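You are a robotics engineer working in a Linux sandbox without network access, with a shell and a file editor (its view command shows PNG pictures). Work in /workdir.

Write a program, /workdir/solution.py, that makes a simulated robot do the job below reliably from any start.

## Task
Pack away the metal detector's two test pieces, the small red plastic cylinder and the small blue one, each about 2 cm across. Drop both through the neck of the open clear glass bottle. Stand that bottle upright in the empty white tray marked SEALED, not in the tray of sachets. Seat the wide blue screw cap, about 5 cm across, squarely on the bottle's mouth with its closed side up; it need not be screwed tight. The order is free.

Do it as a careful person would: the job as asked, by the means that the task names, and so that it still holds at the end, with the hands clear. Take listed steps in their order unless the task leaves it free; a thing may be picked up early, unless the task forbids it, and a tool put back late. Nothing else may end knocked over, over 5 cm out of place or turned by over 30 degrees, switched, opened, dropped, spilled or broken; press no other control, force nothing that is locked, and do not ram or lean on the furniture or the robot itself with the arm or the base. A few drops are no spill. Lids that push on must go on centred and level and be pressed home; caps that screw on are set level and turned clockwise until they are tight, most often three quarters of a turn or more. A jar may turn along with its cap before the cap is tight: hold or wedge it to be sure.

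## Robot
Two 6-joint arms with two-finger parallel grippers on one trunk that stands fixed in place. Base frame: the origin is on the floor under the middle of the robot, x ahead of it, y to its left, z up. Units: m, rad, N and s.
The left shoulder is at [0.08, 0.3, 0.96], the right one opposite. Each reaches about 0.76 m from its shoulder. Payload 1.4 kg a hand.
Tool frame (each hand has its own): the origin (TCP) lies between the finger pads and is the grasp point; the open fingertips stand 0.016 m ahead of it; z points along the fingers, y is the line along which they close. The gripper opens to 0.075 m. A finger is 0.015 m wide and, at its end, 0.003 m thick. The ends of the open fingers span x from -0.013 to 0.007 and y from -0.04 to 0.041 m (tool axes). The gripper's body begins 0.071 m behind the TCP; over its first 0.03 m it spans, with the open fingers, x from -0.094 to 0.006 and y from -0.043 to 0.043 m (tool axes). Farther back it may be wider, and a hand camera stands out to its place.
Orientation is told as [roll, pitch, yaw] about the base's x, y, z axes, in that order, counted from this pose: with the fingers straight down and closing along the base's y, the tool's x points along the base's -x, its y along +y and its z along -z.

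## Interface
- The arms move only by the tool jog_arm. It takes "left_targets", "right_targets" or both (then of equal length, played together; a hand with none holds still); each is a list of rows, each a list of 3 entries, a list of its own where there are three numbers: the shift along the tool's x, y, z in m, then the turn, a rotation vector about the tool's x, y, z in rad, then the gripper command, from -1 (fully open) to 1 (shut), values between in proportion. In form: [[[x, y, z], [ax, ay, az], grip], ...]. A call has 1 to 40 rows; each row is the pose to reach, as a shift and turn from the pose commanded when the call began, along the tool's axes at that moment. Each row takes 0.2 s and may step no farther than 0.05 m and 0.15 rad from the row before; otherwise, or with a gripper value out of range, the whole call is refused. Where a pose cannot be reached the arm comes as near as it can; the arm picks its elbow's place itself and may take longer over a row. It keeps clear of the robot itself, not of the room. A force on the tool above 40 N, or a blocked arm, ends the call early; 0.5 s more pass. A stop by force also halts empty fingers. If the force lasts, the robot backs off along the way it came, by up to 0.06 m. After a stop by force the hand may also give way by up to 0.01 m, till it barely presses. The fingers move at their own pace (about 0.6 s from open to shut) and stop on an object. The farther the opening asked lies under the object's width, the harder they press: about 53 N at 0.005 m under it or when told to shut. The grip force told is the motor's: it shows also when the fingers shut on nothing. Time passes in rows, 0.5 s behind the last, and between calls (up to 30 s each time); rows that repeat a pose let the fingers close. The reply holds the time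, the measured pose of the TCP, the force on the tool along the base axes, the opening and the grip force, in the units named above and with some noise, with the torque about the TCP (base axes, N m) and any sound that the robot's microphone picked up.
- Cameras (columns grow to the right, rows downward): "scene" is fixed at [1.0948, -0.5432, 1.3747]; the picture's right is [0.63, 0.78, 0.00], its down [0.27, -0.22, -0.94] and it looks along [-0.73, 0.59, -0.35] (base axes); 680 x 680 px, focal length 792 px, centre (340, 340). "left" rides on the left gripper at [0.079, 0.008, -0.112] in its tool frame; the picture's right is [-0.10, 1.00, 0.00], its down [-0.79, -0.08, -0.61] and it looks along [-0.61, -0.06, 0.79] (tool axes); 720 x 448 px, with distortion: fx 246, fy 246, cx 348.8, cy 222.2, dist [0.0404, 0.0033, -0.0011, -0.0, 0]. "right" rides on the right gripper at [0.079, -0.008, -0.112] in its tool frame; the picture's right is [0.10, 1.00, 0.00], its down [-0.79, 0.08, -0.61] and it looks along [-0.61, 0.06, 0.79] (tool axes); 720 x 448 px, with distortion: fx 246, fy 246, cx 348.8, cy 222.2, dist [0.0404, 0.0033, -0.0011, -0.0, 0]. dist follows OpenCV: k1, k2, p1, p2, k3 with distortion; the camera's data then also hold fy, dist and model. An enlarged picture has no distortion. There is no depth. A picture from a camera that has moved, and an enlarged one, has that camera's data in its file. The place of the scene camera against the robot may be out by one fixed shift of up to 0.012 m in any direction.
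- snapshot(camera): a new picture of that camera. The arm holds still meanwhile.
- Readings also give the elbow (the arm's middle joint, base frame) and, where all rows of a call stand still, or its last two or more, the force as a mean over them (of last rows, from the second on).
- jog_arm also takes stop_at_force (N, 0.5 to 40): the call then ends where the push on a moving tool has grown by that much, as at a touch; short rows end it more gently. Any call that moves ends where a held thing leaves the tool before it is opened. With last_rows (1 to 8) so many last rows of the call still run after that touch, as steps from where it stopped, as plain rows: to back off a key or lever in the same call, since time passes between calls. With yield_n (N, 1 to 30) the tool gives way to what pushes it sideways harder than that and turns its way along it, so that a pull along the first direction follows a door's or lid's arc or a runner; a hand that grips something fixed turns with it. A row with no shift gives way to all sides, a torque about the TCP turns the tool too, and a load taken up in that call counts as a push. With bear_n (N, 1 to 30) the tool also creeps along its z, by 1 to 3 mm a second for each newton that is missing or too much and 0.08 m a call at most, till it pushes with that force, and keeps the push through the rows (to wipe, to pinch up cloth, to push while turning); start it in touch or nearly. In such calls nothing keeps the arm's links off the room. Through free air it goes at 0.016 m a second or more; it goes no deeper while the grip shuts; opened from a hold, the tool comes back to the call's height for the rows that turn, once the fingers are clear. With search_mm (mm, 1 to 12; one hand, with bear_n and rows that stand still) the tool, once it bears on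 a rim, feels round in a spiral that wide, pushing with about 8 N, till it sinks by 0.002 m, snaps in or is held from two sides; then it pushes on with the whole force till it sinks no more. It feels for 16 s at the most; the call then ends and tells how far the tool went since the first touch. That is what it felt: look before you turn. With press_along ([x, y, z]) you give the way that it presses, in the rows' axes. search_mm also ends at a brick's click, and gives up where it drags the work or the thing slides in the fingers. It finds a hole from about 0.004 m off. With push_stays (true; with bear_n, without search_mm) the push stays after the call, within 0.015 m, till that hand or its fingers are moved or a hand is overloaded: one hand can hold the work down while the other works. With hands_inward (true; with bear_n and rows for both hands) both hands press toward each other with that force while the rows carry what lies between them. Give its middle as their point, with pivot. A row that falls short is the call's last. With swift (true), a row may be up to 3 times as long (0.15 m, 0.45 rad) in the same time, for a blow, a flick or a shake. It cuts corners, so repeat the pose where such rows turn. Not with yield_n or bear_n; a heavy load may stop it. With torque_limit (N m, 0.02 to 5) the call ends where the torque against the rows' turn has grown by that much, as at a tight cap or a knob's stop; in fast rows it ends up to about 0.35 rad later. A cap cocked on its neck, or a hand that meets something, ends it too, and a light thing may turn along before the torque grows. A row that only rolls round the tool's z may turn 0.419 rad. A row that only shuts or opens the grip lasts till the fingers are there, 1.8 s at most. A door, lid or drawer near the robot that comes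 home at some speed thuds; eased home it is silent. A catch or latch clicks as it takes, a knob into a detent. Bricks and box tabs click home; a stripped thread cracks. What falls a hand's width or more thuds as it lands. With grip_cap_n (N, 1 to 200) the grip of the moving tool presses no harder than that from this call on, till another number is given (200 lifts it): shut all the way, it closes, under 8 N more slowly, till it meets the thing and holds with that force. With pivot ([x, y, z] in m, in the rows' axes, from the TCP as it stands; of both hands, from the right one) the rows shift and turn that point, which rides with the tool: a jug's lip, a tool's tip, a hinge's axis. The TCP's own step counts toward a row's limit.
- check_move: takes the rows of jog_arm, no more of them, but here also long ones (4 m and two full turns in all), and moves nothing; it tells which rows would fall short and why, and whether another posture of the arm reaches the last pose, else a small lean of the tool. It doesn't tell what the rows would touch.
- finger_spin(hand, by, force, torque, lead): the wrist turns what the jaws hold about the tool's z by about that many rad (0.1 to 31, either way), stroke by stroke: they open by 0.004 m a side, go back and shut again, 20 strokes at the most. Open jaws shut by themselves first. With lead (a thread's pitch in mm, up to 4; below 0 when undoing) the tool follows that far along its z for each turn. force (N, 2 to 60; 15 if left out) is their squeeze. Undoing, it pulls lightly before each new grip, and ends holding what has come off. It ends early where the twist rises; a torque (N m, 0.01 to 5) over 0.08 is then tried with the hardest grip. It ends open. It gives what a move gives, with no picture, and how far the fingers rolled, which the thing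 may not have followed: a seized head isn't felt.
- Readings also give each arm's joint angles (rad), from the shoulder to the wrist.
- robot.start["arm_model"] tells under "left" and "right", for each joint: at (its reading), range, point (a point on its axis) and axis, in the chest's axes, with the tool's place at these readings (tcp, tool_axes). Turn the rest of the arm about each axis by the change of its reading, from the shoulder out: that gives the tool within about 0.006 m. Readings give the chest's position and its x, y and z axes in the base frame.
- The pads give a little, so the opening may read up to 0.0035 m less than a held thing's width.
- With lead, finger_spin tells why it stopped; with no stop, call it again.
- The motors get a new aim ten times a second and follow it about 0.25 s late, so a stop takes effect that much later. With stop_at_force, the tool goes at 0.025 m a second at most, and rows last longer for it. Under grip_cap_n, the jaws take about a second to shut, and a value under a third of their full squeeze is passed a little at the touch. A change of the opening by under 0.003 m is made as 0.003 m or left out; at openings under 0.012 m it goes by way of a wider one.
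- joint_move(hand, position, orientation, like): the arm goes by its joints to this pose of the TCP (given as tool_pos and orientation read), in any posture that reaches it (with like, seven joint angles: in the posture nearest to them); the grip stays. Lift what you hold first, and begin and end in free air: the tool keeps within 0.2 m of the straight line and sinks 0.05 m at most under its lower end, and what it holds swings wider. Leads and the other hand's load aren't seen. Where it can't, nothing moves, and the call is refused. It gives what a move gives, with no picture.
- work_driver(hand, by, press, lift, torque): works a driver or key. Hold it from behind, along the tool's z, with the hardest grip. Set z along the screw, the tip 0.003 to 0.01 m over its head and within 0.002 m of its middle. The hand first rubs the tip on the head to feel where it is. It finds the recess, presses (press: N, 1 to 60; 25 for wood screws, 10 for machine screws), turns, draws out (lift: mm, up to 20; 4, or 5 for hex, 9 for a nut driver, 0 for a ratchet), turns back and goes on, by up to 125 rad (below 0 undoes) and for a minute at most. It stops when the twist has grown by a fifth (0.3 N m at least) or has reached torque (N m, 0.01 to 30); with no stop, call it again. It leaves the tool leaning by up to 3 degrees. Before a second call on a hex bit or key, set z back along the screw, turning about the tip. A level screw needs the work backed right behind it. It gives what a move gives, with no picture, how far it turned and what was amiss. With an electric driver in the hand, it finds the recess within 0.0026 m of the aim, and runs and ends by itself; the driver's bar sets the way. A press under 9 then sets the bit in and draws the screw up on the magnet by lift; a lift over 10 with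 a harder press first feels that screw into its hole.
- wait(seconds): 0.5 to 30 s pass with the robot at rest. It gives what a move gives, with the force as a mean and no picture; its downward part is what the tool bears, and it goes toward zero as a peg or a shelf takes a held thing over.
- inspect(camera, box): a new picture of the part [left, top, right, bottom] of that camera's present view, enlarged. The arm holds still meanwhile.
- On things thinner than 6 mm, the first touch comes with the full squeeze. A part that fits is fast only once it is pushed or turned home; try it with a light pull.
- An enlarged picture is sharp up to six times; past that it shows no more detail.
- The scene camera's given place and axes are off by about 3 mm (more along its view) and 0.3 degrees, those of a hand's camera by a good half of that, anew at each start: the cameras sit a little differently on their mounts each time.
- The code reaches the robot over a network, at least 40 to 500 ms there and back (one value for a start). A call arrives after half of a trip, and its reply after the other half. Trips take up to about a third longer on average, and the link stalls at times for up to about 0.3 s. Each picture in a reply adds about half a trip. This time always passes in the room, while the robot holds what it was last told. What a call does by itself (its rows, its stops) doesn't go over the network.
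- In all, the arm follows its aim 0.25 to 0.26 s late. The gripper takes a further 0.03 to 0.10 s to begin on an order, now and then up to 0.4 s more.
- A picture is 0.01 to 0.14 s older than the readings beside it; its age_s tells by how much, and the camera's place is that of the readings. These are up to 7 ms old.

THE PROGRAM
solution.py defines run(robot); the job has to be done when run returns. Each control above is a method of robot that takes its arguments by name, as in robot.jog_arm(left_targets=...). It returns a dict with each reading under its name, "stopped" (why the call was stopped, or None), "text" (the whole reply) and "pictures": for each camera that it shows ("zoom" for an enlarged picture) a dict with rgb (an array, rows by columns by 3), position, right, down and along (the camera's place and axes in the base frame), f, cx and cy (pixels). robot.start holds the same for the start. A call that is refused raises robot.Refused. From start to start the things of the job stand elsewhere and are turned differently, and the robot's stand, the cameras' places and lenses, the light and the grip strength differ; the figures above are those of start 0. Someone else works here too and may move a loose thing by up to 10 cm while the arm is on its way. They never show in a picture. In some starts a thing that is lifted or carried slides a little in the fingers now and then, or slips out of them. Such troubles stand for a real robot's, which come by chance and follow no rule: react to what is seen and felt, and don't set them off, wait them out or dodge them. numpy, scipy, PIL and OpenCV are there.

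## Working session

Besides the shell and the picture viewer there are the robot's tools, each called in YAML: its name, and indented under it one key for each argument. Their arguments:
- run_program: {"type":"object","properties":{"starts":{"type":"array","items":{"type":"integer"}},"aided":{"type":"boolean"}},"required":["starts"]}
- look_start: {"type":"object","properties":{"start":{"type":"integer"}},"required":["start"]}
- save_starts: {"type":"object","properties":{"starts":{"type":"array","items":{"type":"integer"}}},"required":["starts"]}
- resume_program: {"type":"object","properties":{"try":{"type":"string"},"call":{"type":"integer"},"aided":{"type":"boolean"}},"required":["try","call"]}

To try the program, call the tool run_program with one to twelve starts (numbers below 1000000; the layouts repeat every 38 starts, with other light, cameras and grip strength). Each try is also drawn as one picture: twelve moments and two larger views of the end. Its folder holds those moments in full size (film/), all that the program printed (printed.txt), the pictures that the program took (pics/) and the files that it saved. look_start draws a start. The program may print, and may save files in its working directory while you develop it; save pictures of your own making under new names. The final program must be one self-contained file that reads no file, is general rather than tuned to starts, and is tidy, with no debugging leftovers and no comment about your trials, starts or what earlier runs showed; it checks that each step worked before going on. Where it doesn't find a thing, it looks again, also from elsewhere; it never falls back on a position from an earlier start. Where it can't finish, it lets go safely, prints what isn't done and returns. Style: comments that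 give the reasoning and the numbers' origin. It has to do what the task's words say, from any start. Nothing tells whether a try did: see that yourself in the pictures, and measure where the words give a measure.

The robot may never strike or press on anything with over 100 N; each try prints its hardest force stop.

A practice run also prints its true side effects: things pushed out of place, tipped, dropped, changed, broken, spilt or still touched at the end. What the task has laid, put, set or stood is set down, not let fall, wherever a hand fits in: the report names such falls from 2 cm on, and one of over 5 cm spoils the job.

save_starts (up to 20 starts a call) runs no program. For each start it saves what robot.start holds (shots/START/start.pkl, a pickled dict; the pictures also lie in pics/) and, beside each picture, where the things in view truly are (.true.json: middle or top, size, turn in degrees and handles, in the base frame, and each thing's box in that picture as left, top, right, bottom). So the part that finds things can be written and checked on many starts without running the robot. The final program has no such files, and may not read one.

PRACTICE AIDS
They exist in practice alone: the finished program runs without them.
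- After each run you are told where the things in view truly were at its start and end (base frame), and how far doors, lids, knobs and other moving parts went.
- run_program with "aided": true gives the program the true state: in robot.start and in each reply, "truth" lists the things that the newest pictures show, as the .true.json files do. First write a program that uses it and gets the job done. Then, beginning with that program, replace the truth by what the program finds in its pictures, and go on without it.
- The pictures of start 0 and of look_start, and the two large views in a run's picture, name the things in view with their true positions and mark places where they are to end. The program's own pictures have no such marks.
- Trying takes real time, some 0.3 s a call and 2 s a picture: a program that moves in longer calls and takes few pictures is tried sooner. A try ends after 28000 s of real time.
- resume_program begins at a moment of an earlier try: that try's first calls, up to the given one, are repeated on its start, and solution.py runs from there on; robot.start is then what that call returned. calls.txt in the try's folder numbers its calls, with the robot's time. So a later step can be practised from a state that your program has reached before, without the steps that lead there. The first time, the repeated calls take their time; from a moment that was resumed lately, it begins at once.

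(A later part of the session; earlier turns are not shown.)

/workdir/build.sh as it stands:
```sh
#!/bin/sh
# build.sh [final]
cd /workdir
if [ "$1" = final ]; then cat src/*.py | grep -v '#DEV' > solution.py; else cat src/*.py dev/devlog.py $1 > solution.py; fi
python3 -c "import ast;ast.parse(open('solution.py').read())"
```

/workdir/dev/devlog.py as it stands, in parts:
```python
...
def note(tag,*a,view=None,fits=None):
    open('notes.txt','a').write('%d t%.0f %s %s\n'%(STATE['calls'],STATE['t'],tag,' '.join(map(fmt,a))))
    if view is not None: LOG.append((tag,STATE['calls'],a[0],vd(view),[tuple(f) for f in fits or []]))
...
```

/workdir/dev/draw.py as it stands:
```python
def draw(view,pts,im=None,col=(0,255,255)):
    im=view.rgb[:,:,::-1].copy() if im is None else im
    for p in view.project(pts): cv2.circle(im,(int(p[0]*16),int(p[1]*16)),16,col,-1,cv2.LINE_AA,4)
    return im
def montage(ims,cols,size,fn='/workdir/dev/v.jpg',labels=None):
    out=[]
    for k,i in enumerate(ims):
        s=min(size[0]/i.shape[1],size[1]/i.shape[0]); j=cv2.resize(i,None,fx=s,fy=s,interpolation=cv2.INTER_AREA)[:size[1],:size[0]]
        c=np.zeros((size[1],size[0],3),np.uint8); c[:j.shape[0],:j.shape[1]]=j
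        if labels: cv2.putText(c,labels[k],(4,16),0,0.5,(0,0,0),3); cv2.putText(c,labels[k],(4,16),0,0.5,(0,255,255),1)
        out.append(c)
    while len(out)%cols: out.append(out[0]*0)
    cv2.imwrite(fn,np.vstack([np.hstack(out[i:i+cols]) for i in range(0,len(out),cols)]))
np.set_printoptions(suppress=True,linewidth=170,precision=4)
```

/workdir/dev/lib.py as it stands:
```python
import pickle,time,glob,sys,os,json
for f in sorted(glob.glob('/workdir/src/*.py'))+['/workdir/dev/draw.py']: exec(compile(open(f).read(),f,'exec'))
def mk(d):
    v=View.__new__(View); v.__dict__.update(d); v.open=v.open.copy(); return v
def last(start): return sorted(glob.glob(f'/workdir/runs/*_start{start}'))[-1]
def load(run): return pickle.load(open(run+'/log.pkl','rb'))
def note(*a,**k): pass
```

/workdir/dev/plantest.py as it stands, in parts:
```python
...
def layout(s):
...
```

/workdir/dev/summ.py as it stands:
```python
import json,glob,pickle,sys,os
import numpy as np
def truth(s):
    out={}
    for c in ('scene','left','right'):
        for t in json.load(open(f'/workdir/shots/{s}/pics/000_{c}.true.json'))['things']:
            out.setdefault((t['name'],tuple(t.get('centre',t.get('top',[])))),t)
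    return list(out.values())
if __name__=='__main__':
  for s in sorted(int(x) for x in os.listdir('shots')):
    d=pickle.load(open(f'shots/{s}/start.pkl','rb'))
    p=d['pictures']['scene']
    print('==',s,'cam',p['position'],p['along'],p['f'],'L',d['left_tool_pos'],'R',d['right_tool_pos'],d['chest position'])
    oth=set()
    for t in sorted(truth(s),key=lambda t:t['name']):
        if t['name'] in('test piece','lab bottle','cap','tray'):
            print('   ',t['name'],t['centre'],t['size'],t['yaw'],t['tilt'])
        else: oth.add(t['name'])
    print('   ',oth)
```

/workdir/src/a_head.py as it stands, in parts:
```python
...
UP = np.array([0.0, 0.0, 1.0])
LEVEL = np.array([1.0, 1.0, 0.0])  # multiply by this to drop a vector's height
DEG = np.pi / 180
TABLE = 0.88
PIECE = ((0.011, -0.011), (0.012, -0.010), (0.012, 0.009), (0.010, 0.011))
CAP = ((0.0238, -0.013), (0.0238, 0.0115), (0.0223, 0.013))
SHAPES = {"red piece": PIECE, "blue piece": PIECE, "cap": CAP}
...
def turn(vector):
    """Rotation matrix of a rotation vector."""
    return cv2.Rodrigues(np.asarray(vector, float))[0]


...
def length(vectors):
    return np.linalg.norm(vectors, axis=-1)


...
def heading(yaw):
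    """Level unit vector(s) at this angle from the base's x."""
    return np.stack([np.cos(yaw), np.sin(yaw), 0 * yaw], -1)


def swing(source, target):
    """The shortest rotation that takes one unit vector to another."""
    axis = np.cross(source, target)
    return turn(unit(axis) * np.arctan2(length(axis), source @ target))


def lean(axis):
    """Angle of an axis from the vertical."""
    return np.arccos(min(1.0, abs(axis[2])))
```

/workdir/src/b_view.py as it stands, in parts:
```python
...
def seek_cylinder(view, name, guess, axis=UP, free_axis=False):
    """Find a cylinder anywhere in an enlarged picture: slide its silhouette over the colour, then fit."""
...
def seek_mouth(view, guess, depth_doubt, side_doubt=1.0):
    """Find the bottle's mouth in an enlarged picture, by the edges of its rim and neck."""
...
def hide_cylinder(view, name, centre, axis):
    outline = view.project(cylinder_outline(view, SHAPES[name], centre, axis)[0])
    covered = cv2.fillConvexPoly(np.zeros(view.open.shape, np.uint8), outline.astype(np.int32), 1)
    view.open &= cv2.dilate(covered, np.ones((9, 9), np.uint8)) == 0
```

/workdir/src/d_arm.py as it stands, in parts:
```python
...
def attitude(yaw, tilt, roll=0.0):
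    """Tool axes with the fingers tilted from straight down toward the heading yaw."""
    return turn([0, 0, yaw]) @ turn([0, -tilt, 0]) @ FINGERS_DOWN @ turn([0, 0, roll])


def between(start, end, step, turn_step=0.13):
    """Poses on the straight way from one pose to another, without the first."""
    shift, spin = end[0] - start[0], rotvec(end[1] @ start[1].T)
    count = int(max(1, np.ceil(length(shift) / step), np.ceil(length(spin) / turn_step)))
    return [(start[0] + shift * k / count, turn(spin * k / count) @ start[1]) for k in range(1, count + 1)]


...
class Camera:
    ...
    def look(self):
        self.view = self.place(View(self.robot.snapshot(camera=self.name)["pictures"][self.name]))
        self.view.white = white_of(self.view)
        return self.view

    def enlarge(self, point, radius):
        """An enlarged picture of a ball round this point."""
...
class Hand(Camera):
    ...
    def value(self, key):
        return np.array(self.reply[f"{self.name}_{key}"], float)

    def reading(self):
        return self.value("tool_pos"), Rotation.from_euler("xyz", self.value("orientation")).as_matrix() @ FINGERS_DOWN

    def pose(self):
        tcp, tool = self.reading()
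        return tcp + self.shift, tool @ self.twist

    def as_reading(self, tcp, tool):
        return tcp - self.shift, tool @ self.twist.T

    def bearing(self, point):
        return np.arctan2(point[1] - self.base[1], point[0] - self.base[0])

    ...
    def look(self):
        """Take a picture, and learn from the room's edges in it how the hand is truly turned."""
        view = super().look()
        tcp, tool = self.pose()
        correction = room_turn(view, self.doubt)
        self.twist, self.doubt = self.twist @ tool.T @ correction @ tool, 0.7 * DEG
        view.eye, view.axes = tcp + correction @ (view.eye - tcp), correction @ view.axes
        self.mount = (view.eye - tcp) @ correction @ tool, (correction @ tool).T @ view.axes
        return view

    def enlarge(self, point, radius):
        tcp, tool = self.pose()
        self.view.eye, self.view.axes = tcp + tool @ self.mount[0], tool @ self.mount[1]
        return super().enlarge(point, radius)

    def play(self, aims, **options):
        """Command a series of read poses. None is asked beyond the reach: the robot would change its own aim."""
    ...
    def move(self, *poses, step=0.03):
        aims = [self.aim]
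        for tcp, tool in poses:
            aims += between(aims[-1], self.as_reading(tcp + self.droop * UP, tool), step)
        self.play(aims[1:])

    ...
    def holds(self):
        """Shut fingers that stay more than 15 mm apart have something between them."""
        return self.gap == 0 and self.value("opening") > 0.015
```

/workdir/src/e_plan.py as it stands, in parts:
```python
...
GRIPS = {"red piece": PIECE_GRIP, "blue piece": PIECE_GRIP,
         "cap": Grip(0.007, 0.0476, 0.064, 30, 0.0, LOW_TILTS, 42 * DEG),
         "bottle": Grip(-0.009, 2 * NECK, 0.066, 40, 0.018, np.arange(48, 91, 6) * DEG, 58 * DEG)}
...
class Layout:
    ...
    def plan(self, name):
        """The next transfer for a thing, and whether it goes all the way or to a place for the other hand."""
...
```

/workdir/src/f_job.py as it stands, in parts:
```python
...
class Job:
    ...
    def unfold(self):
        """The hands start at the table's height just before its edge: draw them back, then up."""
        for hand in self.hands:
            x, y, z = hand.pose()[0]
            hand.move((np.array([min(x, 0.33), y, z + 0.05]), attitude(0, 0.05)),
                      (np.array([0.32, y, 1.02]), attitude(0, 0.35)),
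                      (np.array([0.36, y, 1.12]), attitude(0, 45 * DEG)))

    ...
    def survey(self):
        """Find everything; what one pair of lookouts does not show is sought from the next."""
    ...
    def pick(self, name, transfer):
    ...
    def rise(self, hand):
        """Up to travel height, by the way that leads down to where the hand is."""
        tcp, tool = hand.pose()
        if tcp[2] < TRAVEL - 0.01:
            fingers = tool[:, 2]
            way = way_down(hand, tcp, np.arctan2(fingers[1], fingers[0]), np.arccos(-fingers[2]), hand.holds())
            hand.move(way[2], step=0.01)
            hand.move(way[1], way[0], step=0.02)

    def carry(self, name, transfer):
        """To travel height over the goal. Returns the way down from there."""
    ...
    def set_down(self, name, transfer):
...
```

```bash
cd /workdir && python3 - <<'E'
import re
p='src/d_arm.py'; s=open(p).read()
s=s.replace("self.twist, self.doubt = self.twist @ tool.T @ correction @ tool, 0.7 * DEG","self.twist, self.doubt = self.reading()[1].T @ correction @ tool, 0.7 * DEG")
open(p,'w').write(s)
p='src/f_job.py'; s=open(p).read()
s=s.replace("np.arccos(-fingers[2]), hand.holds())","lean(fingers), hand.holds())")
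open(p,'w').write(s)
p='src/a_head.py'; s=open(p).read()
s=s.replace("CAP = ((0.0238, -0.013), (0.0238, 0.0115), (0.0223, 0.013))","CAP = ((0.024, -0.013), (0.024, 0.0115), (0.0225, 0.013))")
open(p,'w').write(s)
E
cat > dev/e10.py <<'E'
def _run(robot):
    job=Job(robot); job.unfold(); job.survey()
    name='cap'
    for _ in range(2):
        tr,final=job.layout.plan(name)
        job.pick(name,tr)
        if final: break
        job.set_down(name,tr); job.survey()
    hand, half, mouth = tr.hand, .013, job.layout.places["bottle"]
    tcp, tool = job.carry(name, tr)[-1]
    R=turn([0,0,tr.goal_yaw]); out,side=heading(hand.bearing(mouth)),heading(hand.bearing(mouth)+np.pi/2)
    aim=hand.as_reading(tcp+.025*UP,tool)
    def runup(aim):
        p,t=aim
        hand.play(between(hand.aim,(hand.aim[0]*LEVEL+(p[2]+.03)*UP,t),.015)+[(p+.03*UP+.012*side,t)]*2+between((p+.03*UP+.012*side,t),(p+.02*UP,t),.006)+between((p+.02*UP,t),aim,.005))
    runup(aim); hand.look()
    offset, axis, doubt = GRIPS[name].rise * UP, UP, 0.02
    others=[c for c in job.cameras if c is not hand]
    first=True
    for want in [(0,0),(1,0),(-1,0),(2,0),(-2,0),(0,1),(0,-1),(0,2),(0,-2),(1.5,0),(-1.5,0),(0,1.5),(0,-1.5)]:
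        w=R@np.r_[want,6]*1e-3
        for attempt in range(6):
            tcp, now = hand.pose()
            view = hand.enlarge((tcp + mouth) / 2 - 0.005 * UP, 0.04 + doubt)
            view.open[:] = True
            held = seek_cylinder(view, name, tcp - offset, axis, free_axis=True)
            hide_cylinder(view, name, held.centre, held.axis)
            rim = seek_mouth(view, mouth, doubt * 0.8, doubt)
            miss = held.centre - half * held.axis - rim.centre
            note('both', name, miss@R * 1e3, (held.axis@R)[:2]*1e3, held.quality, rim.quality,(tcp-hand.shift-aim[0])@R*1e3, view=view, fits=(held, rim))
            mouth, offset, axis, doubt = rim.centre, tcp - held.centre, held.axis, 0.006
            if length((miss-w)[:2])<.0003 and abs((miss-w)[2])<.0015 or attempt==5: break
            if first:
                righting = swing(axis, UP); first=False
                foot=held.centre-half*held.axis-tcp
                aim=(aim[0]+foot-righting@foot,righting@aim[1])
            aim=(aim[0]-(miss-w),aim[1])
            runup(aim)
        if want in [(0,0),(1,0),(0,1)]:
          for c in others:
            c.look(); v=c.enlarge(job.layout.places['bottle'],.06); note('other',c.name,R[:,0],miss*1e3,view=v,fits=(held,rim))
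        p0=hand.reading()[0]
        hand.play(between(aim,(aim[0]-.014*UP,aim[1]),.005))
        note('peck',want,(hand.reading()[0]-p0)@R*1e3)
        runup(aim)
E
./build.sh dev/e10.py
```

```text
(no output)
```

run_program:
  starts: [0,5]
  aided: true

```text
start 0: the program ran to its end; ended at 302 s after 194 calls; force stops 0; side effects: lab bottle/cap lies loose on lab bottle, it isn't pressed or screwed on; lab bottle/cap is still touched; picture: runs/018_start0/film.png
truly, at the start (base frame, m): test piece middle [0.497, 0.08, 0.891], turned 21.0 degrees; lab bottle middle [0.671, 0.116, 0.948], turned -23.0 degrees; test piece middle [0.584, 0.028, 0.891], turned 2.0 degrees; tray middle [0.498, -0.136, 0.9], turned -160.0 degrees; cap middle [0.48, 0.224, 0.893], turned 90.0 degrees; powder sachet middle [0.479, 0.346, 0.888], turned 89.0 degrees; powder sachet middle [0.477, 0.417, 0.888], turned 88.0 degrees; powder sachet middle [0.477, 0.417, 0.896], turned 87.0 degrees; powder sachet middle [0.477, 0.484, 0.888], turned 93.0 degrees; powder sachet middle [0.477, 0.484, 0.896], turned 90.0 degrees; desiccant canister middle [0.529, -0.431, 0.894], turned 80.0 degrees; tray middle [0.52, 0.45, 0.895], turned -90.0 degrees; powder sachet middle [0.564, 0.346, 0.896], turned 92.0 degrees; desiccant canister middle [0.528, -0.472, 0.894], turned -72.0 degrees; desiccant dish middle [0.55, -0.45, 0.891], turned 90.0 degrees; powder sachet middle [0.565, 0.415, 0.888], turned 89.0 degrees
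truly, at the end (base frame, m): test piece middle [0.497, 0.08, 0.891], turned 21.0 degrees; lab bottle middle [0.664, 0.118, 0.948], turned -22.0 degrees; test piece middle [0.584, 0.028, 0.891], turned 2.0 degrees; tray middle [0.498, -0.136, 0.9], turned -160.0 degrees; cap middle [0.662, 0.116, 1.035], turned 73.0 degrees; metal detector reject flap middle [0.937, 0.074, 1.069], turned to -0.0 degrees (shut 0.0, open 50.0); powder sachet middle [0.564, 0.346, 0.896], turned 92.0 degrees; cup middle [0.932, 0.122, 0.918], turned -90.0 degrees; cup middle [0.932, -0.022, 0.918], turned -90.0 degrees; powder sachet middle [0.479, 0.346, 0.888], turned 89.0 degrees; powder sachet middle [0.565, 0.415, 0.896], turned 90.0 degrees; powder sachet middle [0.565, 0.415, 0.888], turned 89.0 degrees; status sign middle [0.7, -0.226, 0.917], turned 90.0 degrees; metal detector main switch middle [0.949, -0.128, 1.095], turned to 0.0 degrees (shut 0.0, open 90.0); powder sachet middle [0.477, 0.417, 0.896], turned 87.0 degrees; powder sachet middle [0.477, 0.417, 0.888], turned 88.0 degrees
truly, parts that move: metal detector reject flap turns from 0 (shut) to 50 (open) degrees: -0 at the start, -0 to -0 on the way, -0 at the end; tag printer print key slides from 0 (shut) to 3 (open) mm: -0 at the start, -0 to -0 on the way, -0 at the end; metal detector main switch turns from 0 (shut) to 90 (open) degrees: 0 at the start, 0 to 0 on the way, 0 at the end

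start 5: the program ran to its end; ended at 300 s after 185 calls; force stops 0; side effects: lab bottle/cap lies loose on lab bottle, it isn't pressed or screwed on; lab bottle/cap is still touched; picture: runs/018_start5/film.png
truly, at the start (base frame, m): test piece middle [0.579, 0.059, 0.891], turned 132.0 degrees; lab bottle middle [0.62, 0.239, 0.948], turned 67.0 degrees; test piece middle [0.49, 0.202, 0.891], turned 118.0 degrees; tray middle [0.57, -0.189, 0.9], turned -13.0 degrees; cap middle [0.53, 0.26, 0.893], turned 90.0 degrees; powder sachet middle [0.529, 0.346, 0.888], turned 89.0 degrees; powder sachet middle [0.527, 0.417, 0.888], turned 88.0 degrees; powder sachet middle [0.527, 0.417, 0.896], turned 87.0 degrees; powder sachet middle [0.614, 0.346, 0.896], turned 92.0 degrees; powder sachet middle [0.527, 0.484, 0.888], turned 93.0 degrees; powder sachet middle [0.527, 0.484, 0.896], turned 90.0 degrees; tray middle [0.57, 0.45, 0.895], turned -90.0 degrees; powder sachet middle [0.615, 0.415, 0.896], turned 90.0 degrees; powder sachet middle [0.526, 0.553, 0.888], turned 91.0 degrees; powder sachet middle [0.614, 0.484, 0.888], turned 89.0 degrees; powder sachet middle [0.614, 0.484, 0.896], turned 89.0 degrees
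truly, at the end (base frame, m): test piece middle [0.579, 0.059, 0.891], turned 132.0 degrees; lab bottle middle [0.617, 0.24, 0.948], turned 66.0 degrees; test piece middle [0.49, 0.202, 0.891], turned 118.0 degrees; tray middle [0.57, -0.189, 0.9], turned -13.0 degrees; cap middle [0.614, 0.239, 1.036], turned 37.0 degrees; powder sachet middle [0.614, 0.346, 0.896], turned 92.0 degrees; powder sachet middle [0.529, 0.346, 0.888], turned 89.0 degrees; powder sachet middle [0.615, 0.415, 0.896], turned 90.0 degrees; powder sachet middle [0.615, 0.415, 0.888], turned 89.0 degrees; powder sachet middle [0.527, 0.417, 0.896], turned 87.0 degrees; powder sachet middle [0.527, 0.417, 0.888], turned 88.0 degrees; tray middle [0.57, 0.45, 0.895], turned -90.0 degrees; powder sachet middle [0.614, 0.484, 0.896], turned 89.0 degrees; powder sachet middle [0.614, 0.484, 0.888], turned 89.0 degrees; powder sachet middle [0.527, 0.484, 0.896], turned 90.0 degrees; powder sachet middle [0.527, 0.484, 0.888], turned 93.0 degrees
```

```bash
cd /workdir && for s in 0 5; do grep -E 'both|peck|TEXT' runs/018_start$s/notes.txt | cut -d' ' -f3- | cut -c1-150 | awk '/peck/{print prev; print; n=0} {prev=$0}' ; cat runs/018_start$s/printed.txt; done;  grep -E 'both|peck' runs/018_start5/notes.txt | cut -d' ' -f3- | head -24
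```

```text
both cap [-0.2,0.4,7.0] [-2.7,0.8] 0.960 0.596 [0.1,2.2,-9.7]
peck (0 0) [0.9,-0.6,-14.3]
both cap [0.5,-0.8,4.7] [0.885,0.827] 0.960 0.571 [-0.1,0.8,-11.0]
peck (1 0) [0.8,-0.3,-12.0]
both cap [-1.3,-0.1,6.1] [1.284,1.167] 0.949 0.612 [0.8,0.9,-11.3]
peck (-1 0) [0.6,-0.3,-7.1]
both cap [1.1,0.5,3.1] [3.1,1.0] 0.908 0.545 [-0.7,1.9,-11.5]
peck (2 0) [0.1,-0.1,-14.1]
both cap [-3.6,-0.8,4.6] [6.0,0.8] 0.960 0.574 [-1.2,1.4,-11.7]
peck (-2 0) [2.6,-0.4,-5.5]
both cap [0.0,1.2,6.5] [5.0,0.5] 0.957 0.600 [0.1,1.2,-10.1]
peck (0 1) [2.7,-0.3,-7.1]
both cap [-1.3,-0.6,2.3] [7.2,-0.5] 0.910 0.571 [-1.1,1.6,-12.9]
peck (0 -1) [1.7,-0.2,-12.2]
both cap [-0.8,1.7,5.7] [3.9,2.3] 0.953 0.569 [0.3,1.2,-10.8]
peck (0 2) [0.7,0.2,-6.8]
both cap [-0.4,-1.9,4.5] [5.6,0.7] 0.939 0.581 [0.0,1.6,-11.5]
peck (0 -2) [2.0,-0.1,-5.3]
both cap [2.5,0.3,7.0] [5.8,0.6] 0.965 0.594 [0.2,0.8,-9.8]
peck (1.500 0) [-0.3,0.0,-14.3]
both cap [-1.9,0.2,5.3] [7.5,1.5] 0.950 0.597 [0.0,2.0,-10.7]
peck (-1.500 0) [1.1,-0.1,-6.1]
both cap [0.9,0.6,6.9] [4.5,0.7] 0.955 0.575 [-0.8,0.4,-10.1]
peck (0 1.500) [-0.3,0.5,-12.5]
both cap [0.3,-1.4,4.7] [4.5,1.2] 0.951 0.583 [-0.0,1.7,-11.8]
peck (0 -1.500) [2.2,-0.3,-5.9]
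both cap [-0.0,0.1,6.0] [3.1,-1.6] 0.900 0.663 [0.0,0.7,-8.0]
peck (0 0) [0.1,-0.2,-13.6]
both cap [3.0,0.2,4.2] [-0.1,-2.8] 0.918 0.677 [1.3,0.4,-9.0]
peck (1 0) [-1.6,0.8,-13.3]
both cap [-1.2,-0.1,7.0] [-0.5,-2.8] 0.927 0.665 [-0.5,0.6,-7.6]
peck (-1 0) [1.1,-0.1,-12.5]
both cap [2.1,0.0,5.7] [-4.7,-7.5] 0.920 0.667 [-0.9,1.0,-8.6]
peck (2 0) [1.9,-0.2,-6.6]
both cap [-2.6,-0.0,4.9] [1.4,-7.7] 0.889 0.608 [-0.4,0.4,-9.3]
peck (-2 0) [1.8,0.1,-10.0]
both cap [-0.0,0.7,5.1] [-1.7,-6.9] 0.911 0.682 [-0.3,0.8,-8.4]
peck (0 1) [0.7,-0.3,-14.4]
both cap [0.8,-1.1,5.2] [-2.6,-7.1] 0.933 0.678 [-0.6,0.8,-8.0]
peck (0 -1) [0.4,-0.1,-14.4]
both cap [0.3,2.3,5.4] [-3.6,-7.7] 0.923 0.691 [-0.1,1.6,-8.5]
peck (0 2) [2.1,-0.6,-6.4]
both cap [0.5,-2.4,6.5] [-3.1,-5.1] 0.901 0.649 [0.8,0.2,-8.1]
peck (0 -2) [1.3,0.0,-7.8]
both cap [1.8,-0.3,4.8] [0.1,-5.7] 0.888 0.686 [0.5,1.1,-9.1]
peck (1.500 0) [-1.0,-0.1,-12.8]
both cap [-1.3,0.0,5.9] [-2.1,-7.9] 0.922 0.683 [-0.5,0.6,-9.0]
peck (-1.500 0) [0.9,0.1,-11.0]
both cap [0.0,1.3,6.5] [-2.3,-4.5] 0.922 0.671 [-0.2,0.6,-8.9]
peck (0 1.500) [-0.1,-0.3,-13.3]
both cap [0.0,-1.8,5.4] [-2.1,-5.0] 0.899 0.675 [0.3,0.6,-9.3]
peck (0 -1.500) [0.7,-0.3,-7.2]
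both cap [-4.3,3.8,27.8] [0.5,-8.7] 0.909 0.597 [0.0,0.6,-7.9]
both cap [-0.0,0.1,6.0] [3.1,-1.6] 0.900 0.663 [0.0,0.7,-8.0]
peck (0 0) [0.1,-0.2,-13.6]
both cap [1.1,0.9,6.4] [-0.57,-1.004] 0.916 0.666 [0.3,1.2,-7.3]
both cap [-0.4,-0.7,4.2] [2.3,-0.7] 0.868 0.632 [-1.3,0.9,-9.4]
both cap [2.8,0.1,6.8] [1.7,-0.5] 0.891 0.655 [0.2,0.9,-8.4]
both cap [-0.6,-0.5,5.6] [0.2,-4.3] 0.914 0.680 [0.0,0.6,-8.9]
both cap [0.4,-0.4,7.7] [-1.6,-3.5] 0.917 0.659 [-0.8,0.3,-7.2]
both cap [3.0,0.2,4.2] [-0.1,-2.8] 0.918 0.677 [1.3,0.4,-9.0]
peck (1 0) [-1.6,0.8,-13.3]
both cap [1.5,0.9,4.8] [-1.8,-3.7] 0.927 0.683 [-0.5,1.1,-8.3]
both cap [-1.2,-0.1,7.0] [-0.5,-2.8] 0.927 0.665 [-0.5,0.6,-7.6]
peck (-1 0) [1.1,-0.1,-12.5]
both cap [-0.0,-0.1,6.2] [-3.1,-3.6] 0.911 0.660 [-0.4,0.5,-8.2]
both cap [0.0,-0.2,6.2] [-5.6,-7.0] 0.919 0.676 [-0.3,0.6,-8.3]
both cap [1.3,0.6,5.7] [-3.5,-8.3] 0.910 0.678 [-1.1,0.7,-8.5]
both cap [2.1,0.0,5.7] [-4.7,-7.5] 0.920 0.667 [-0.9,1.0,-8.6]
peck (2 0) [1.9,-0.2,-6.6]
both cap [2.7,-1.3,6.2] [-1.9,-6.2] 0.911 0.661 [0.0,0.5,-8.3]
both cap [-2.4,0.4,4.5] [-0.6,-7.6] 0.879 0.553 [-0.0,0.0,-9.3]
both cap [-1.7,0.9,8.3] [-2.4,-6.3] 0.901 0.666 [-0.1,0.8,-7.4]
both cap [-3.7,0.3,4.9] [-0.8,-7.9] 0.890 0.544 [0.5,0.8,-9.1]
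both cap [-0.3,-1.0,6.4] [-3.9,-7.6] 0.921 0.664 [-0.1,0.4,-8.4]
both cap [-2.6,-0.0,4.9] [1.4,-7.7] 0.889 0.608 [-0.4,0.4,-9.3]
```

```bash
cd /workdir && cat > dev/e11.py <<'E'
def _run(robot):
    job=Job(robot); job.unfold()
    hand=job.hands[1]
    t=attitude(0,42*DEG); side=heading(np.pi/2)
    for step in (.0025,.005,.01,.03):
      rows=[]
      for dx in [0,0,0,.5,1,1.5,2,2.5,3,3.5,4,4.5,5,5.5,6]:
        p=np.array([.57+dx*1e-3,-.3+dx*1e-3,1.08])
        hand.play([(p+.03*UP+.012*side,t)]*3+[(p+.03*UP,t)]+between((p+.03*UP,t),(p,t),step))
        rows.append(np.r_[(hand.reading()[0]-p)*1e3,hand.value('joint angles')*1e3])
      rows=np.array(rows); rows[:,3:]-=rows[0,3:]
      print(step); print(rows.T[[0,1,2,3,4,6,7]].round(1))
E
./build.sh dev/e11.py
```

```text
(no output)
```

run_program:
  starts: [5]
  aided: true

```text
start 5: the program ran to its end; ended at 172 s after 62 calls; force stops 0; side effects: lab bottle/cap lies loose on lab bottle, it isn't pressed or screwed on; picture: runs/019_start5/film.png
truly, at the start (base frame, m): test piece middle [0.579, 0.059, 0.891], turned 132.0 degrees; lab bottle middle [0.62, 0.239, 0.948], turned 67.0 degrees; test piece middle [0.49, 0.202, 0.891], turned 118.0 degrees; tray middle [0.57, -0.189, 0.9], turned -13.0 degrees; cap middle [0.53, 0.26, 0.893], turned 90.0 degrees; powder sachet middle [0.529, 0.346, 0.888], turned 89.0 degrees; powder sachet middle [0.527, 0.417, 0.888], turned 88.0 degrees; powder sachet middle [0.527, 0.417, 0.896], turned 87.0 degrees; powder sachet middle [0.614, 0.346, 0.896], turned 92.0 degrees; powder sachet middle [0.527, 0.484, 0.888], turned 93.0 degrees; powder sachet middle [0.527, 0.484, 0.896], turned 90.0 degrees; tray middle [0.57, 0.45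, 0.895], turned -90.0 degrees; powder sachet middle [0.615, 0.415, 0.896], turned 90.0 degrees; powder sachet middle [0.526, 0.553, 0.888], turned 91.0 degrees; powder sachet middle [0.614, 0.484, 0.888], turned 89.0 degrees; powder sachet middle [0.614, 0.484, 0.896], turned 89.0 degrees
truly, at the end (base frame, m): test piece middle [0.579, 0.059, 0.891], turned 132.0 degrees; lab bottle middle [0.62, 0.239, 0.948], turned 67.0 degrees; tray middle [0.57, -0.189, 0.9], turned -13.0 degrees; cap middle [0.53, 0.26, 0.893], turned 90.0 degrees; desiccant canister middle [0.621, -0.431, 0.894], turned 66.0 degrees; desiccant dish middle [0.6, -0.45, 0.891], turned 90.0 degrees; desiccant canister middle [0.621, -0.471, 0.894], turned -154.0 degrees; status sign middle [0.75, -0.19, 0.917], turned 90.0 degrees; powder sachet middle [0.527, 0.417, 0.896], turned 87.0 degrees; powder sachet middle [0.527, 0.484, 0.896], turned 90.0 degrees; powder sachet middle [0.527, 0.484, 0.888], turned 93.0 degrees; tray middle [0.57, 0.45, 0.895], turned -90.0 degrees; powder sachet middle [0.615, 0.415, 0.896], turned 90.0 degrees; top-up jug middle [0.92, -0.32, 0.945], turned 180.0 degrees; powder sachet middle [0.526, 0.553, 0.888], turned 91.0 degrees; powder sachet middle [0.614, 0.484, 0.896], turned 89.0 degrees
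   0.6   0.2   0.7   0.3  -0.3   0.2   0.4   0.5   0.2   1.9]
 [ -6.6  -6.   -5.5  -5.6  -5.4  -5.3  -6.1  -4.4  -4.5  -5.2  -5.8  -5.3  -5.4  -5.6  -5.5]
 [  0.    0.   -1.    2.    2.    2.    2.    6.    6.    6.    7.    9.   11.   11.   16. ]
 [  0.    3.    3.    7.    8.   12.   15.   22.   17.   24.   24.   28.   31.   38.   40. ]
 [  0.   -9.   -9.  -16.  -21.  -26.  -28.  -44.  -37.  -45.  -44.  -50.  -56.  -70.  -71. ]
 [  0.    3.    3.    9.   12.   10.   12.   19.   16.   19.   17.   21.   22.   29.   29. ]]
0.005
[[  2.    0.7   0.7   1.    0.5   1.6   1.    0.3   0.9   0.1   0.5   0.5   0.5   0.1   1.5]
 [  1.3   0.6   0.3   1.1   0.2   0.4   1.1   0.9   0.2  -0.1   0.2   0.1   1.    0.1   1. ]
 [ -5.5  -5.5  -5.7  -6.   -5.2  -5.1  -5.4  -5.6  -4.5  -5.1  -4.8  -4.8  -4.1  -4.5  -4. ]
 [  0.   -1.   -1.    2.    0.    2.    4.    6.    6.    6.    7.    9.   13.   11.   13. ]
 [  0.   -9.   -9.   -5.   -3.    7.    5.    4.   12.   12.   16.   19.   23.   23.   33. ]
 [  0.   14.   14.    9.    2.  -14.  -12.   -7.  -24.  -21.  -29.  -35.  -40.  -40.  -59. ]
 [  0.   -7.   -7.   -5.    0.    6.    4.    2.   11.    9.   12.   14.   16.   16.   21. ]]
0.01
[[  1.1   0.3   0.6   0.5   0.7   0.3   1.1  -0.2   0.3  -0.1   0.4   1.1   0.7   1.1   1. ]
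 [ -0.3   0.7   1.6   0.9  -0.2   0.4   1.6   0.8   1.    0.7   1.1   0.7   1.   -0.2   1.3]
 [ -5.   -4.8  -5.1  -4.8  -5.2  -5.7  -5.   -3.7  -3.5  -5.1  -5.   -5.   -4.3  -3.6  -4.8]
 [  0.    2.    5.    3.    2.    5.    9.    9.   10.   10.   12.   12.   14.   12.   17. ]
 [  0.   -7.   -3.   -2.    4.    2.   11.    7.   16.   16.   19.   28.   30.   35.   38. ]
 [  0.   10.    5.    2.   -5.    0.  -18.  -16.  -32.  -26.  -32.  -44.  -49.  -61.  -65. ]
 [  0.   -5.    0.    0.    2.   -2.    7.    9.   14.   12.   12.   16.   19.   24.   26. ]]
0.03
[[  1.6   0.5   1.8   1.1   0.2   1.6   1.5   0.5   0.5   1.1   1.1   0.1   0.7   1.8   1.7]
 [ -0.2   2.4   0.3   1.9   0.6  -0.2   0.6   0.6   1.1   0.6   0.7   1.7   1.2  -0.2   0.8]
 [ -3.7  -5.   -5.   -4.7  -3.1  -3.6  -3.2  -3.5  -4.1  -2.1  -2.7  -0.5  -3.3  -1.4  -2.7]
 [  0.    7.    2.    7.    5.    3.    7.    9.   10.   10.   12.   16.   16.   14.   16. ]
 [  0.  -10.   -2.   -5.   -7.    9.   11.    7.    5.   12.   18.   16.   23.   26.   31. ]
 [  0.   21.    7.   14.    9.  -17.  -19.  -12.   -5.  -24.  -29.  -38.  -36.  -49.  -52. ]
 [  0.  -11.   -7.  -11.   -6.    6.    6.    3.   -4.    6.    8.   13.   12.   13.   15. ]]
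```

```bash
cd /workdir && cat dev/plantest.py; python3 - <<'E'
exec(open('/workdir/dev/lib.py').read())
np.set_printoptions(precision=3,suppress=True,linewidth=200)
s=pickle.load(open('shots/19/start.pkl','rb'))
m=s['arm_model']['left']
for k in m: print(k,np.array(m[k]).round(3).tolist())
E
grep ' \. ' runs/017_start5/notes.txt | sed -n 5,45p | cut -c1-120
```

```text
exec(open('/workdir/dev/lib.py').read())
sys.path.insert(0,'dev'); from summ import truth
s_=open('dev/old_arm.py').read(); exec(s_[s_.index('class Kinematics'):s_.index('class Camera')])
class R: pass
r=R(); r.start=pickle.load(open('shots/0/start.pkl','rb'))
hands=[Hand(r,s) for s in('left','right')]; K={h:Kinematics(r.start,h.name) for h in hands}
def layout(s):
    T=truth(s); P={}; names=['red piece','blue piece']; tr={}
    for t in T:
        c=np.array(t['centre']) if 'centre' in t else 0
        if t['name']=='test piece': P[names.pop()]=c
        if t['name']=='cap': P['cap']=c
        if t['name']=='lab bottle': P['bottle']=c+.068*UP
        if t['name']=='tray':
            size=SEALED_TRAY if t['size'][0]<.25 else SACHET_TRAY; tr[size]=Tray(size,c+size[2]/2*UP,t['yaw']*DEG)
    return Layout(hands,P,tr.get(SEALED_TRAY),tr.get(SACHET_TRAY))
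if __name__=='__main__':
 for s in range(20):
    L=layout(s); o=[]; t0=time.time()
    for k in range(9):
        names=['bottle'] if not L.bottle_in_tray() else [n for n in L.places if 'piece' in n] or [n for n in L.places if n=='cap']
        if not names: break
        (t,final),n=min(((L.plan(n),n) for n in names),key=lambda x:x[0][0].cost)
        if t.hand is None: o.append(n+' FAIL'); break
        src=L.places[n]; h=t.hand; g=GRIPS[n]
        W=way_down(h,src+g.rise*UP,t.pick_yaw,t.tilt); sg=np.sign(h.base[1]); lk=(np.array([.32,.25*sg,1.32]),attitude(-.17*sg,62*DEG,2.15*sg))
        W2=way_down(h,t.goal+g.rise*UP,t.goal_yaw,t.tilt)
        bad=sum(K[h].inverse(*h.nearest(*p,0.002)) is None for p in W+W2+between(lk,W[0],.03)+between(lk,W2[0],.03))
        o.append('%s%s %s t%d y%d,%d c%.1f%s'%(n[:3],'' if final else '*',h.name[0],round(t.tilt/DEG),round((t.pick_yaw-h.bearing(src))/DEG),round((t.goal_yaw-h.bearing(t.goal))/DEG),t.cost,' BAD%d'%bad if bad else ''))
        if final and n!='bottle': del L.places[n]
        else: L.places[n]=t.goal
    print(s,' | '.join(o),'%.1fs'%(time.time()-t0))
at [-0.008, 0.465, 0.0, 1.627, 1.049, 1.577, -0.005]
range [[-2.583, 3.019], [-1.536, 2.059], [0.0, 0.0], [0.035, 3.054], [-1.536, 1.536], [0.035, 3.107], [-2.059, 2.059]]
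point [[0.06, 0.3, -0.041], [0.08, 0.3, 0.0], [0.08, 0.3, 0.0], [0.198, 0.301, 0.236], [0.441, 0.303, 0.166], [0.48, 0.304, 0.092], [0.441, 0.303, 0.056]]
axis [[0.0, 0.0, -1.0], [-0.008, 1.0, 0.0], [0.0, 0.0, 0.0], [-0.008, 1.0, 0.0], [-0.008, 1.0, 0.0], [1.0, 0.008, 0.0], [0.0, -0.006, 1.0]]
21 t28 . l 17 [0.592,0.242,1.079] [-3.7,-1.0,-2.4] [11.7,13.3,-0.5] 0.0659
22 t29 . l 2 [0.594,0.243,1.08] [-1.7,-0.5,2.2] [7.5,2.7,-1.8] 0.0659
25 t32 . l 5 [0.609,0.244,1.041] [-1.0,1.1,5.4] [-0.2,-7.3,-0.6] 0.0659
26 t33 . l 1 [0.61,0.243,1.038] [-1.1,1.4,6.2] [0.7,-6.3,-1.9] 0.0659
27 t34 . l 3 [0.622,0.242,1.013] [-0.3,0.4,7.2] [0.3,-5.4,-0.6] 0.0659
28 t35 . l 1 [0.622,0.242,1.007] [-0.0,1.2,6.3] [0.4,-7.5,-0.9] 0.0659
29 t37 . l 3 [0.622,0.241,1.007] [-0.0,0.0,6.6] [-2.2,-9.3,-1.5] 0.0358
30 t39 . l 6 [0.614,0.242,1.018] [-8.6,0.7,-37.3] [9.8,96.6,-1.2] 0.0358
31 t40 . l 4 [0.617,0.242,1.061] [-5.0,0.9,-36.0] [8.6,91.7,-1.1] 0.0358
32 t46 . l 22 [0.544,-0.173,1.081] [-1.6,4.8,-17.1] [39.7,43.2,8.6] 0.0358
35 t50 . l 1 [0.543,-0.174,1.08] [-2.3,4.0,-17.5] [40.2,42.7,9.4] 0.0358
36 t51 . l 4 [0.546,-0.179,1.023] [-2.2,2.8,-35.1] [62.2,66.0,5.3] 0.0358
37 t52 . l 1 [0.548,-0.181,1.021] [-2.8,2.7,-33.7] [58.7,61.4,5.5] 0.0358
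38 t53 . l 1 [0.549,-0.181,1.02] [-2.1,3.0,-30.7] [54.6,57.0,7.5] 0.0358
39 t54 . l 1 [0.549,-0.182,1.02] [-1.8,2.0,-27.1] [47.6,49.9,6.6] 0.0358
40 t55 . l 1 [0.55,-0.182,1.02] [-1.0,1.9,-23.0] [39.0,41.5,5.7] 0.0358
41 t55 . l 1 [0.55,-0.182,1.019] [-1.0,2.0,-30.1] [40.4,42.9,5.7] 0.0358
42 t57 . l 3 [0.55,-0.183,1.028] [-0.2,0.6,-20.9] [24.1,29.3,1.1] 0.0659
43 t58 . l 2 [0.544,-0.176,1.047] [1.7,-1.5,-11.8] [9.3,10.6,0.5] 0.0659
44 t59 . l 4 [0.518,-0.151,1.087] [2.1,-1.2,-11.1] [10.5,8.7,-2.6] 0.0659
45 t64 . l 17 [0.321,0.25,1.321] [1.4,0.5,1.4] [-4.1,-5.0,0.2] 0.0749
62 t78 . r 15 [0.524,0.015,1.082] [-4.4,-2.8,3.1] [-5.6,-4.3,1.0] 0.0461
63 t80 . r 7 [0.56,0.04,0.978] [-1.9,-1.1,10.3] [5.8,-14.7,0.6] 0.0461
66 t82 . r 5 [0.57,0.05,0.934] [-2.5,0.1,4.8] [1.1,-2.3,5.6] 0.0461
67 t83 . r 1 [0.571,0.051,0.93] [-3.0,0.9,3.4] [-0.2,-1.9,5.2] 0.0461
68 t84 . r 3 [0.579,0.055,0.903] [-3.1,-1.8,3.5] [-4.5,4.8,-0.1] 0.0461
69 t85 . r 1 [0.581,0.057,0.901] [-3.5,-1.4,3.6] [-4.7,5.4,2.6] 0.0461
70 t88 . r 3 [0.583,0.058,0.902] [-0.7,0.2,4.8] [2.1,-3.3,1.3] 0.0227
71 t89 . r 4 [0.583,0.058,0.929] [-0.7,0.0,-3.0] [-4.3,4.3,0.3] 0.0227
72 t92 . r 10 [0.528,0.02,1.067] [2.0,0.4,-13.1] [-12.2,17.1,3.1] 0.0227
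73 t95 . r 11 [0.55,-0.178,1.112] [2.3,0.7,-5.7] [-3.8,7.8,-2.3] 0.0227
74 t96 . r 5 [0.548,-0.178,1.064] [-0.0,0.3,-5.1] [-6.4,15.4,-4.0] 0.0227
75 t97 . r 1 [0.548,-0.178,1.064] [-0.2,0.5,-8.9] [-8.7,23.7,-2.9] 0.0227
76 t98 . r 1 [0.549,-0.178,1.068] [0.7,1.4,-8.5] [-2.6,21.5,2.1] 0.0227
79 t100 . r 3 [0.549,-0.177,1.047] [0.7,0.4,-5.8] [-3.9,16.5,0.2] 0.0227
80 t101 . r 1 [0.549,-0.177,1.051] [0.7,0.6,-6.2] [-3.3,14.4,-1.7] 0.0227
81 t102 . r 1 [0.549,-0.177,1.051] [0.9,0.7,-7.3] [-3.2,16.7,-0.6] 0.0227
83 t103 . r 1 [0.547,-0.177,1.051] [0.1,1.0,-4.7] [-3.1,17.6,0.5] 0.0227
84 t104 . r 1 [0.547,-0.178,1.048] [-0.2,0.4,-5.6] [-4.3,21.4,-1.9] 0.0227
85 t105 . r 1 [0.548,-0.177,1.048] [0.7,0.4,-5.1] [-2.8,15.4,-1.6] 0.0227
86 t106 . r 1 [0.548,-0.178,1.048] [0.5,0.1,-5.1] [-2.5,14.6,-1.9] 0.0227Traceback (most recent call last):
  File "<stdin>", line 5, in <module>
numpy._core._exceptions._UFuncOutputCastingError: Cannot cast ufunc 'multiply' output from dtype('float64') to dtype('bool') with casting rule 'same_kind'
```

```bash
cd /workdir && cat > dev/e12.py <<'E'
def _run(robot):
    job=Job(robot); job.unfold(); job.survey()
    hand=job.hands[1]; sc=job.cameras[2]
    for tilt,roll in ((30,0),(58,0),(62,0),(68,0),(76,0),(64,25),(64,-25),(66,90),(74,90)):
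        t=attitude(.62,tilt*DEG,roll*DEG); p=np.array([.63,.11,.96])
        hand.gap=0.0 if roll==90 else .03
        hand.move((p+.1*UP*(tilt==30)-np.array([.03,.02,0])*(tilt==30),t))
        hand.move((p,t),(p-.02*UP*(tilt<65),t),step=.01); hand.look()
        z=[]
        for k in range(20):
            hand.play([(hand.aim[0]-.004*UP,hand.aim[1])]); tcp,tool=hand.pose(); z.append(tcp[2])
            if len(z)>3 and z[-3]-z[-1]<.002: break
        print(tilt,roll,'tilt %.1f'%(lean(tool[:,2])/DEG),'tcp',(np.array(z[-6:])-TABLE)*1e3,'cam %.1f'%(((tcp+tool@hand.mount[0])[2]-TABLE)*1e3),'tip %.1f'%(((tcp+tool@[.006,0,.016])[2]-TABLE)*1e3))
        v=sc.enlarge(tcp+tool@[0.02,0,-.08],.13); cv2.imwrite('z%d_%d.png'%(tilt,roll),v.rgb[...,::-1])
        hand.move((p,t),step=.01)
E
./build.sh dev/e12.py; python3 - <<'E'
import sys; sys.path.insert(0,'/workdir/dev')
import numpy as np
from summ import truth
for s in range(20):
    T=truth(s); tx=[t['centre'][0] for t in T if t['name']=='tray' and t['size'][0]>.25]
    print(s,tx,' '.join('%s(%.2f,%.2f|%.3f)'%(t['name'][0],*t['centre'][:2],np.hypot(t['centre'][0]-.06,abs(t['centre'][1])-.3)) for t in T if t['name'] in('test piece','cap','lab bottle') or t['name']=='tray' and t['size'][0]<.25))
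E
```

```text
0 [0.52] t(0.50,0.08|0.489) l(0.67,0.12|0.638) t(0.58,0.03|0.590) t(0.50,-0.14|0.468) c(0.48,0.22|0.427)
1 [0.52] t(0.53,0.09|0.517) l(0.70,0.08|0.676) t(0.46,0.09|0.450) t(0.52,-0.11|0.494) c(0.52,0.25|0.466)
2 [0.52] t(0.45,0.02|0.486) l(0.64,0.14|0.597) t(0.44,0.11|0.428) t(0.49,-0.16|0.457) c(0.48,0.17|0.440)
3 [0.57] t(0.61,-0.01|0.623) l(0.71,0.08|0.690) t(0.48,0.13|0.452) t(0.55,-0.14|0.510) c(0.53,0.17|0.488)
4 [0.62] t(0.55,0.02|0.561) l(0.69,0.15|0.644) t(0.66,0.01|0.668) t(0.60,-0.24|0.543) c(0.58,0.21|0.527)
5 [0.57] t(0.58,0.06|0.572) l(0.62,0.24|0.563) t(0.49,0.20|0.441) t(0.57,-0.19|0.522) c(0.53,0.26|0.472)
6 [0.52] t(0.43,-0.02|0.461) l(0.70,0.08|0.672) t(0.55,-0.00|0.575) t(0.48,-0.25|0.424) c(0.51,0.15|0.477)
7 [0.52] t(0.62,-0.05|0.611) l(0.66,0.07|0.644) t(0.48,0.08|0.475) t(0.48,-0.18|0.434) c(0.53,0.15|0.490)
8 [0.62] t(0.64,-0.14|0.599) l(0.58,-0.06|0.568) t(0.60,0.05|0.596) t(0.58,-0.29|0.517) c(0.55,0.10|0.526)
9 [0.62] t(0.53,0.22|0.477) l(0.77,0.19|0.715) t(0.63,0.24|0.574) t(0.56,-0.03|0.569) c(0.58,0.29|0.520)
10 [0.62] t(0.56,0.07|0.552) l(0.74,0.03|0.729) t(0.62,0.05|0.612) t(0.58,-0.19|0.527) c(0.58,0.15|0.541)
11 [0.62] t(0.55,0.20|0.499) l(0.69,0.22|0.634) t(0.55,0.10|0.530) t(0.62,-0.11|0.596) c(0.58,0.27|0.521)
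12 [0.67] t(0.67,0.04|0.667) l(0.71,0.15|0.669) t(0.58,0.06|0.579) t(0.68,-0.18|0.632) c(0.63,0.13|0.594)
13 [0.67] t(0.66,0.07|0.640) l(0.72,0.10|0.690) t(0.59,0.13|0.556) t(0.65,-0.18|0.605) c(0.63,0.21|0.578)
14 [0.62] t(0.56,-0.13|0.527) l(0.72,-0.00|0.723) t(0.64,-0.14|0.598) t(0.59,-0.34|0.531) c(0.58,0.04|0.582)
15 [0.67] t(0.64,-0.10|0.613) l(0.72,-0.07|0.696) t(0.60,0.04|0.602) t(0.64,-0.29|0.579) c(0.59,0.10|0.566)
16 [0.62] t(0.56,-0.01|0.582) l(0.76,-0.09|0.736) t(0.68,-0.01|0.681) t(0.60,-0.26|0.543) c(0.61,0.10|0.589)
17 [0.52] t(0.49,0.02|0.514) l(0.65,0.14|0.608) t(0.47,0.12|0.446) t(0.56,-0.14|0.525) c(0.48,0.22|0.428)
18 [0.57] t(0.50,-0.15|0.462) l(0.65,0.01|0.656) t(0.52,-0.07|0.516) t(0.56,-0.30|0.500) c(0.53,0.03|0.545)
19 [0.67] t(0.74,0.08|0.714) l(0.75,0.19|0.698) t(0.59,0.21|0.534) t(0.67,-0.09|0.650) c(0.63,0.27|0.571)
```

```bash
cd /workdir && sed -i 's/hand=job.hands\[1\]/hand=job.hands[0]/; s/attitude(.62,/attitude(-.2,/; s/\[.63,.11,.96\]/[.67,.17,.96]/; s/\[.03,.02,0\]/[.08,0,0]/; s/(30,0),(58/(40,0),(58/; s/tilt==30/tilt==40/g' dev/e12.py && ./build.sh dev/e12.py
```

```text
(no output)
```

run_program:
  starts: [14]
  aided: true

```text
start 14: the program ran to its end; ended at 167 s after 150 calls; force stops 0; side effects: lab bottle/cap lies loose on lab bottle, it isn't pressed or screwed on; picture: runs/020_start14/film.png
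truly, at the start (base frame, m): test piece middle [0.56, -0.132, 0.891], turned 29.0 degrees; lab bottle middle [0.719, -0.002, 0.948], turned 127.0 degrees; test piece middle [0.638, -0.145, 0.891], turned 12.0 degrees; tray middle [0.59, -0.338, 0.9], turned -3.0 degrees; cap middle [0.58, 0.039, 0.893], turned 90.0 degrees; powder sachet middle [0.577, 0.434, 0.896], turned 90.0 degrees; tray middle [0.62, 0.4, 0.895], turned -90.0 degrees; powder sachet middle [0.576, 0.503, 0.888], turned 91.0 degrees; desiccant canister middle [0.629, -0.481, 0.894], turned 80.0 degrees; powder sachet middle [0.664, 0.434, 0.888], turned 89.0 degrees; powder sachet middle [0.664, 0.434, 0.896], turned 89.0 degrees; desiccant canister middle [0.628, -0.522, 0.894], turned -72.0 degrees; desiccant dish middle [0.65, -0.5, 0.891], turned 90.0 degrees; desiccant canister middle [0.671, -0.481, 0.894], turned 66.0 degrees; powder sachet middle [0.661, 0.504, 0.888], turned 88.0 degrees; powder sachet middle [0.661, 0.504, 0.896], turned 88.0 degrees
truly, at the end (base frame, m): test piece middle [0.56, -0.132, 0.891], turned 29.0 degrees; lab bottle middle [0.719, -0.002, 0.948], turned 127.0 degrees; test piece middle [0.638, -0.145, 0.891], turned 12.0 degrees; tray middle [0.59, -0.338, 0.9], turned -3.0 degrees; cap middle [0.58, 0.039, 0.893], turned 90.0 degrees; powder sachet middle [0.664, 0.296, 0.896], turned 92.0 degrees; powder sachet middle [0.664, 0.365, 0.896], turned 90.0 degrees; powder sachet middle [0.577, 0.367, 0.896], turned 87.0 degrees; tray middle [0.62, 0.4, 0.895], turned -90.0 degrees; powder sachet middle [0.576, 0.434, 0.896], turned 90.0 degrees; powder sachet middle [0.661, 0.504, 0.896], turned 88.0 degrees; powder sachet middle [0.661, 0.504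, 0.888], turned 88.0 degrees; powder sachet middle [0.576, 0.503, 0.888], turned 91.0 degrees; tag printer print key middle [0.949, 0.392, 0.987], slid to -0.0 (shut 0.0, open 0.003); cup middle [1.032, 0.072, 0.918], turned -90.0 degrees; metal detector reject flap middle [1.037, 0.024, 1.069], turned to -0.0 degrees (shut 0.0, open 50.0)
truly, parts that move: tag printer print key slides from 0 (shut) to 3 (open) mm: -0 at the start, -0 to -0 on the way, -0 at the end; metal detector reject flap turns from 0 (shut) to 50 (open) degrees: -0 at the start, -0 to -0 on the way, -0 at the end
40 0 tilt 38.2 tcp [26.68 22.98 18.98 15.38 15.18 15.08] cam 54.9 tip -1.2
58 0 tilt 58.6 tcp [32.38 28.78 24.68 21.48 21.18 21.18] cam 12.5 tip 7.7
62 0 tilt 62.3 tcp [44.08 39.78 36.18 32.48 31.68 31.48] cam 14.3 tip 18.7
68 0 tilt 68.5 tcp [70.18 70.48 67.38 65.98 67.38] cam 35.0 tip 55.9
76 0 tilt 76.3 tcp [68.88 70.08 68.98 70.68] cam 20.7 tip 61.1
64 25 tilt 66.1 tcp [64.28 59.58 56.28 56.68 57.28] cam 40.2 tip 45.8
64 -25 tilt 64.5 tcp [44.58 39.78 35.78 32.88 32.88 32.98] cam 13.4 tip 21.2
66 90 tilt 65.8 tcp [70.98 70.98 72.58 71.38] cam 123.8 tip 64.7
74 90 tilt 75.4 tcp [33.78 28.88 25.48 20.88 21.28 21.98] cam 56.9 tip 17.9
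```

```bash
cd /workdir && python3 -c "
import cv2,numpy as np
I=[cv2.resize(cv2.imread('runs/020_start14/z%s.png'%n),(450,450)) for n in ('62_0','64_-25','74_90')]
cv2.imwrite('dev/v.jpg',np.hstack(I))"
```

```text
(no output)
```

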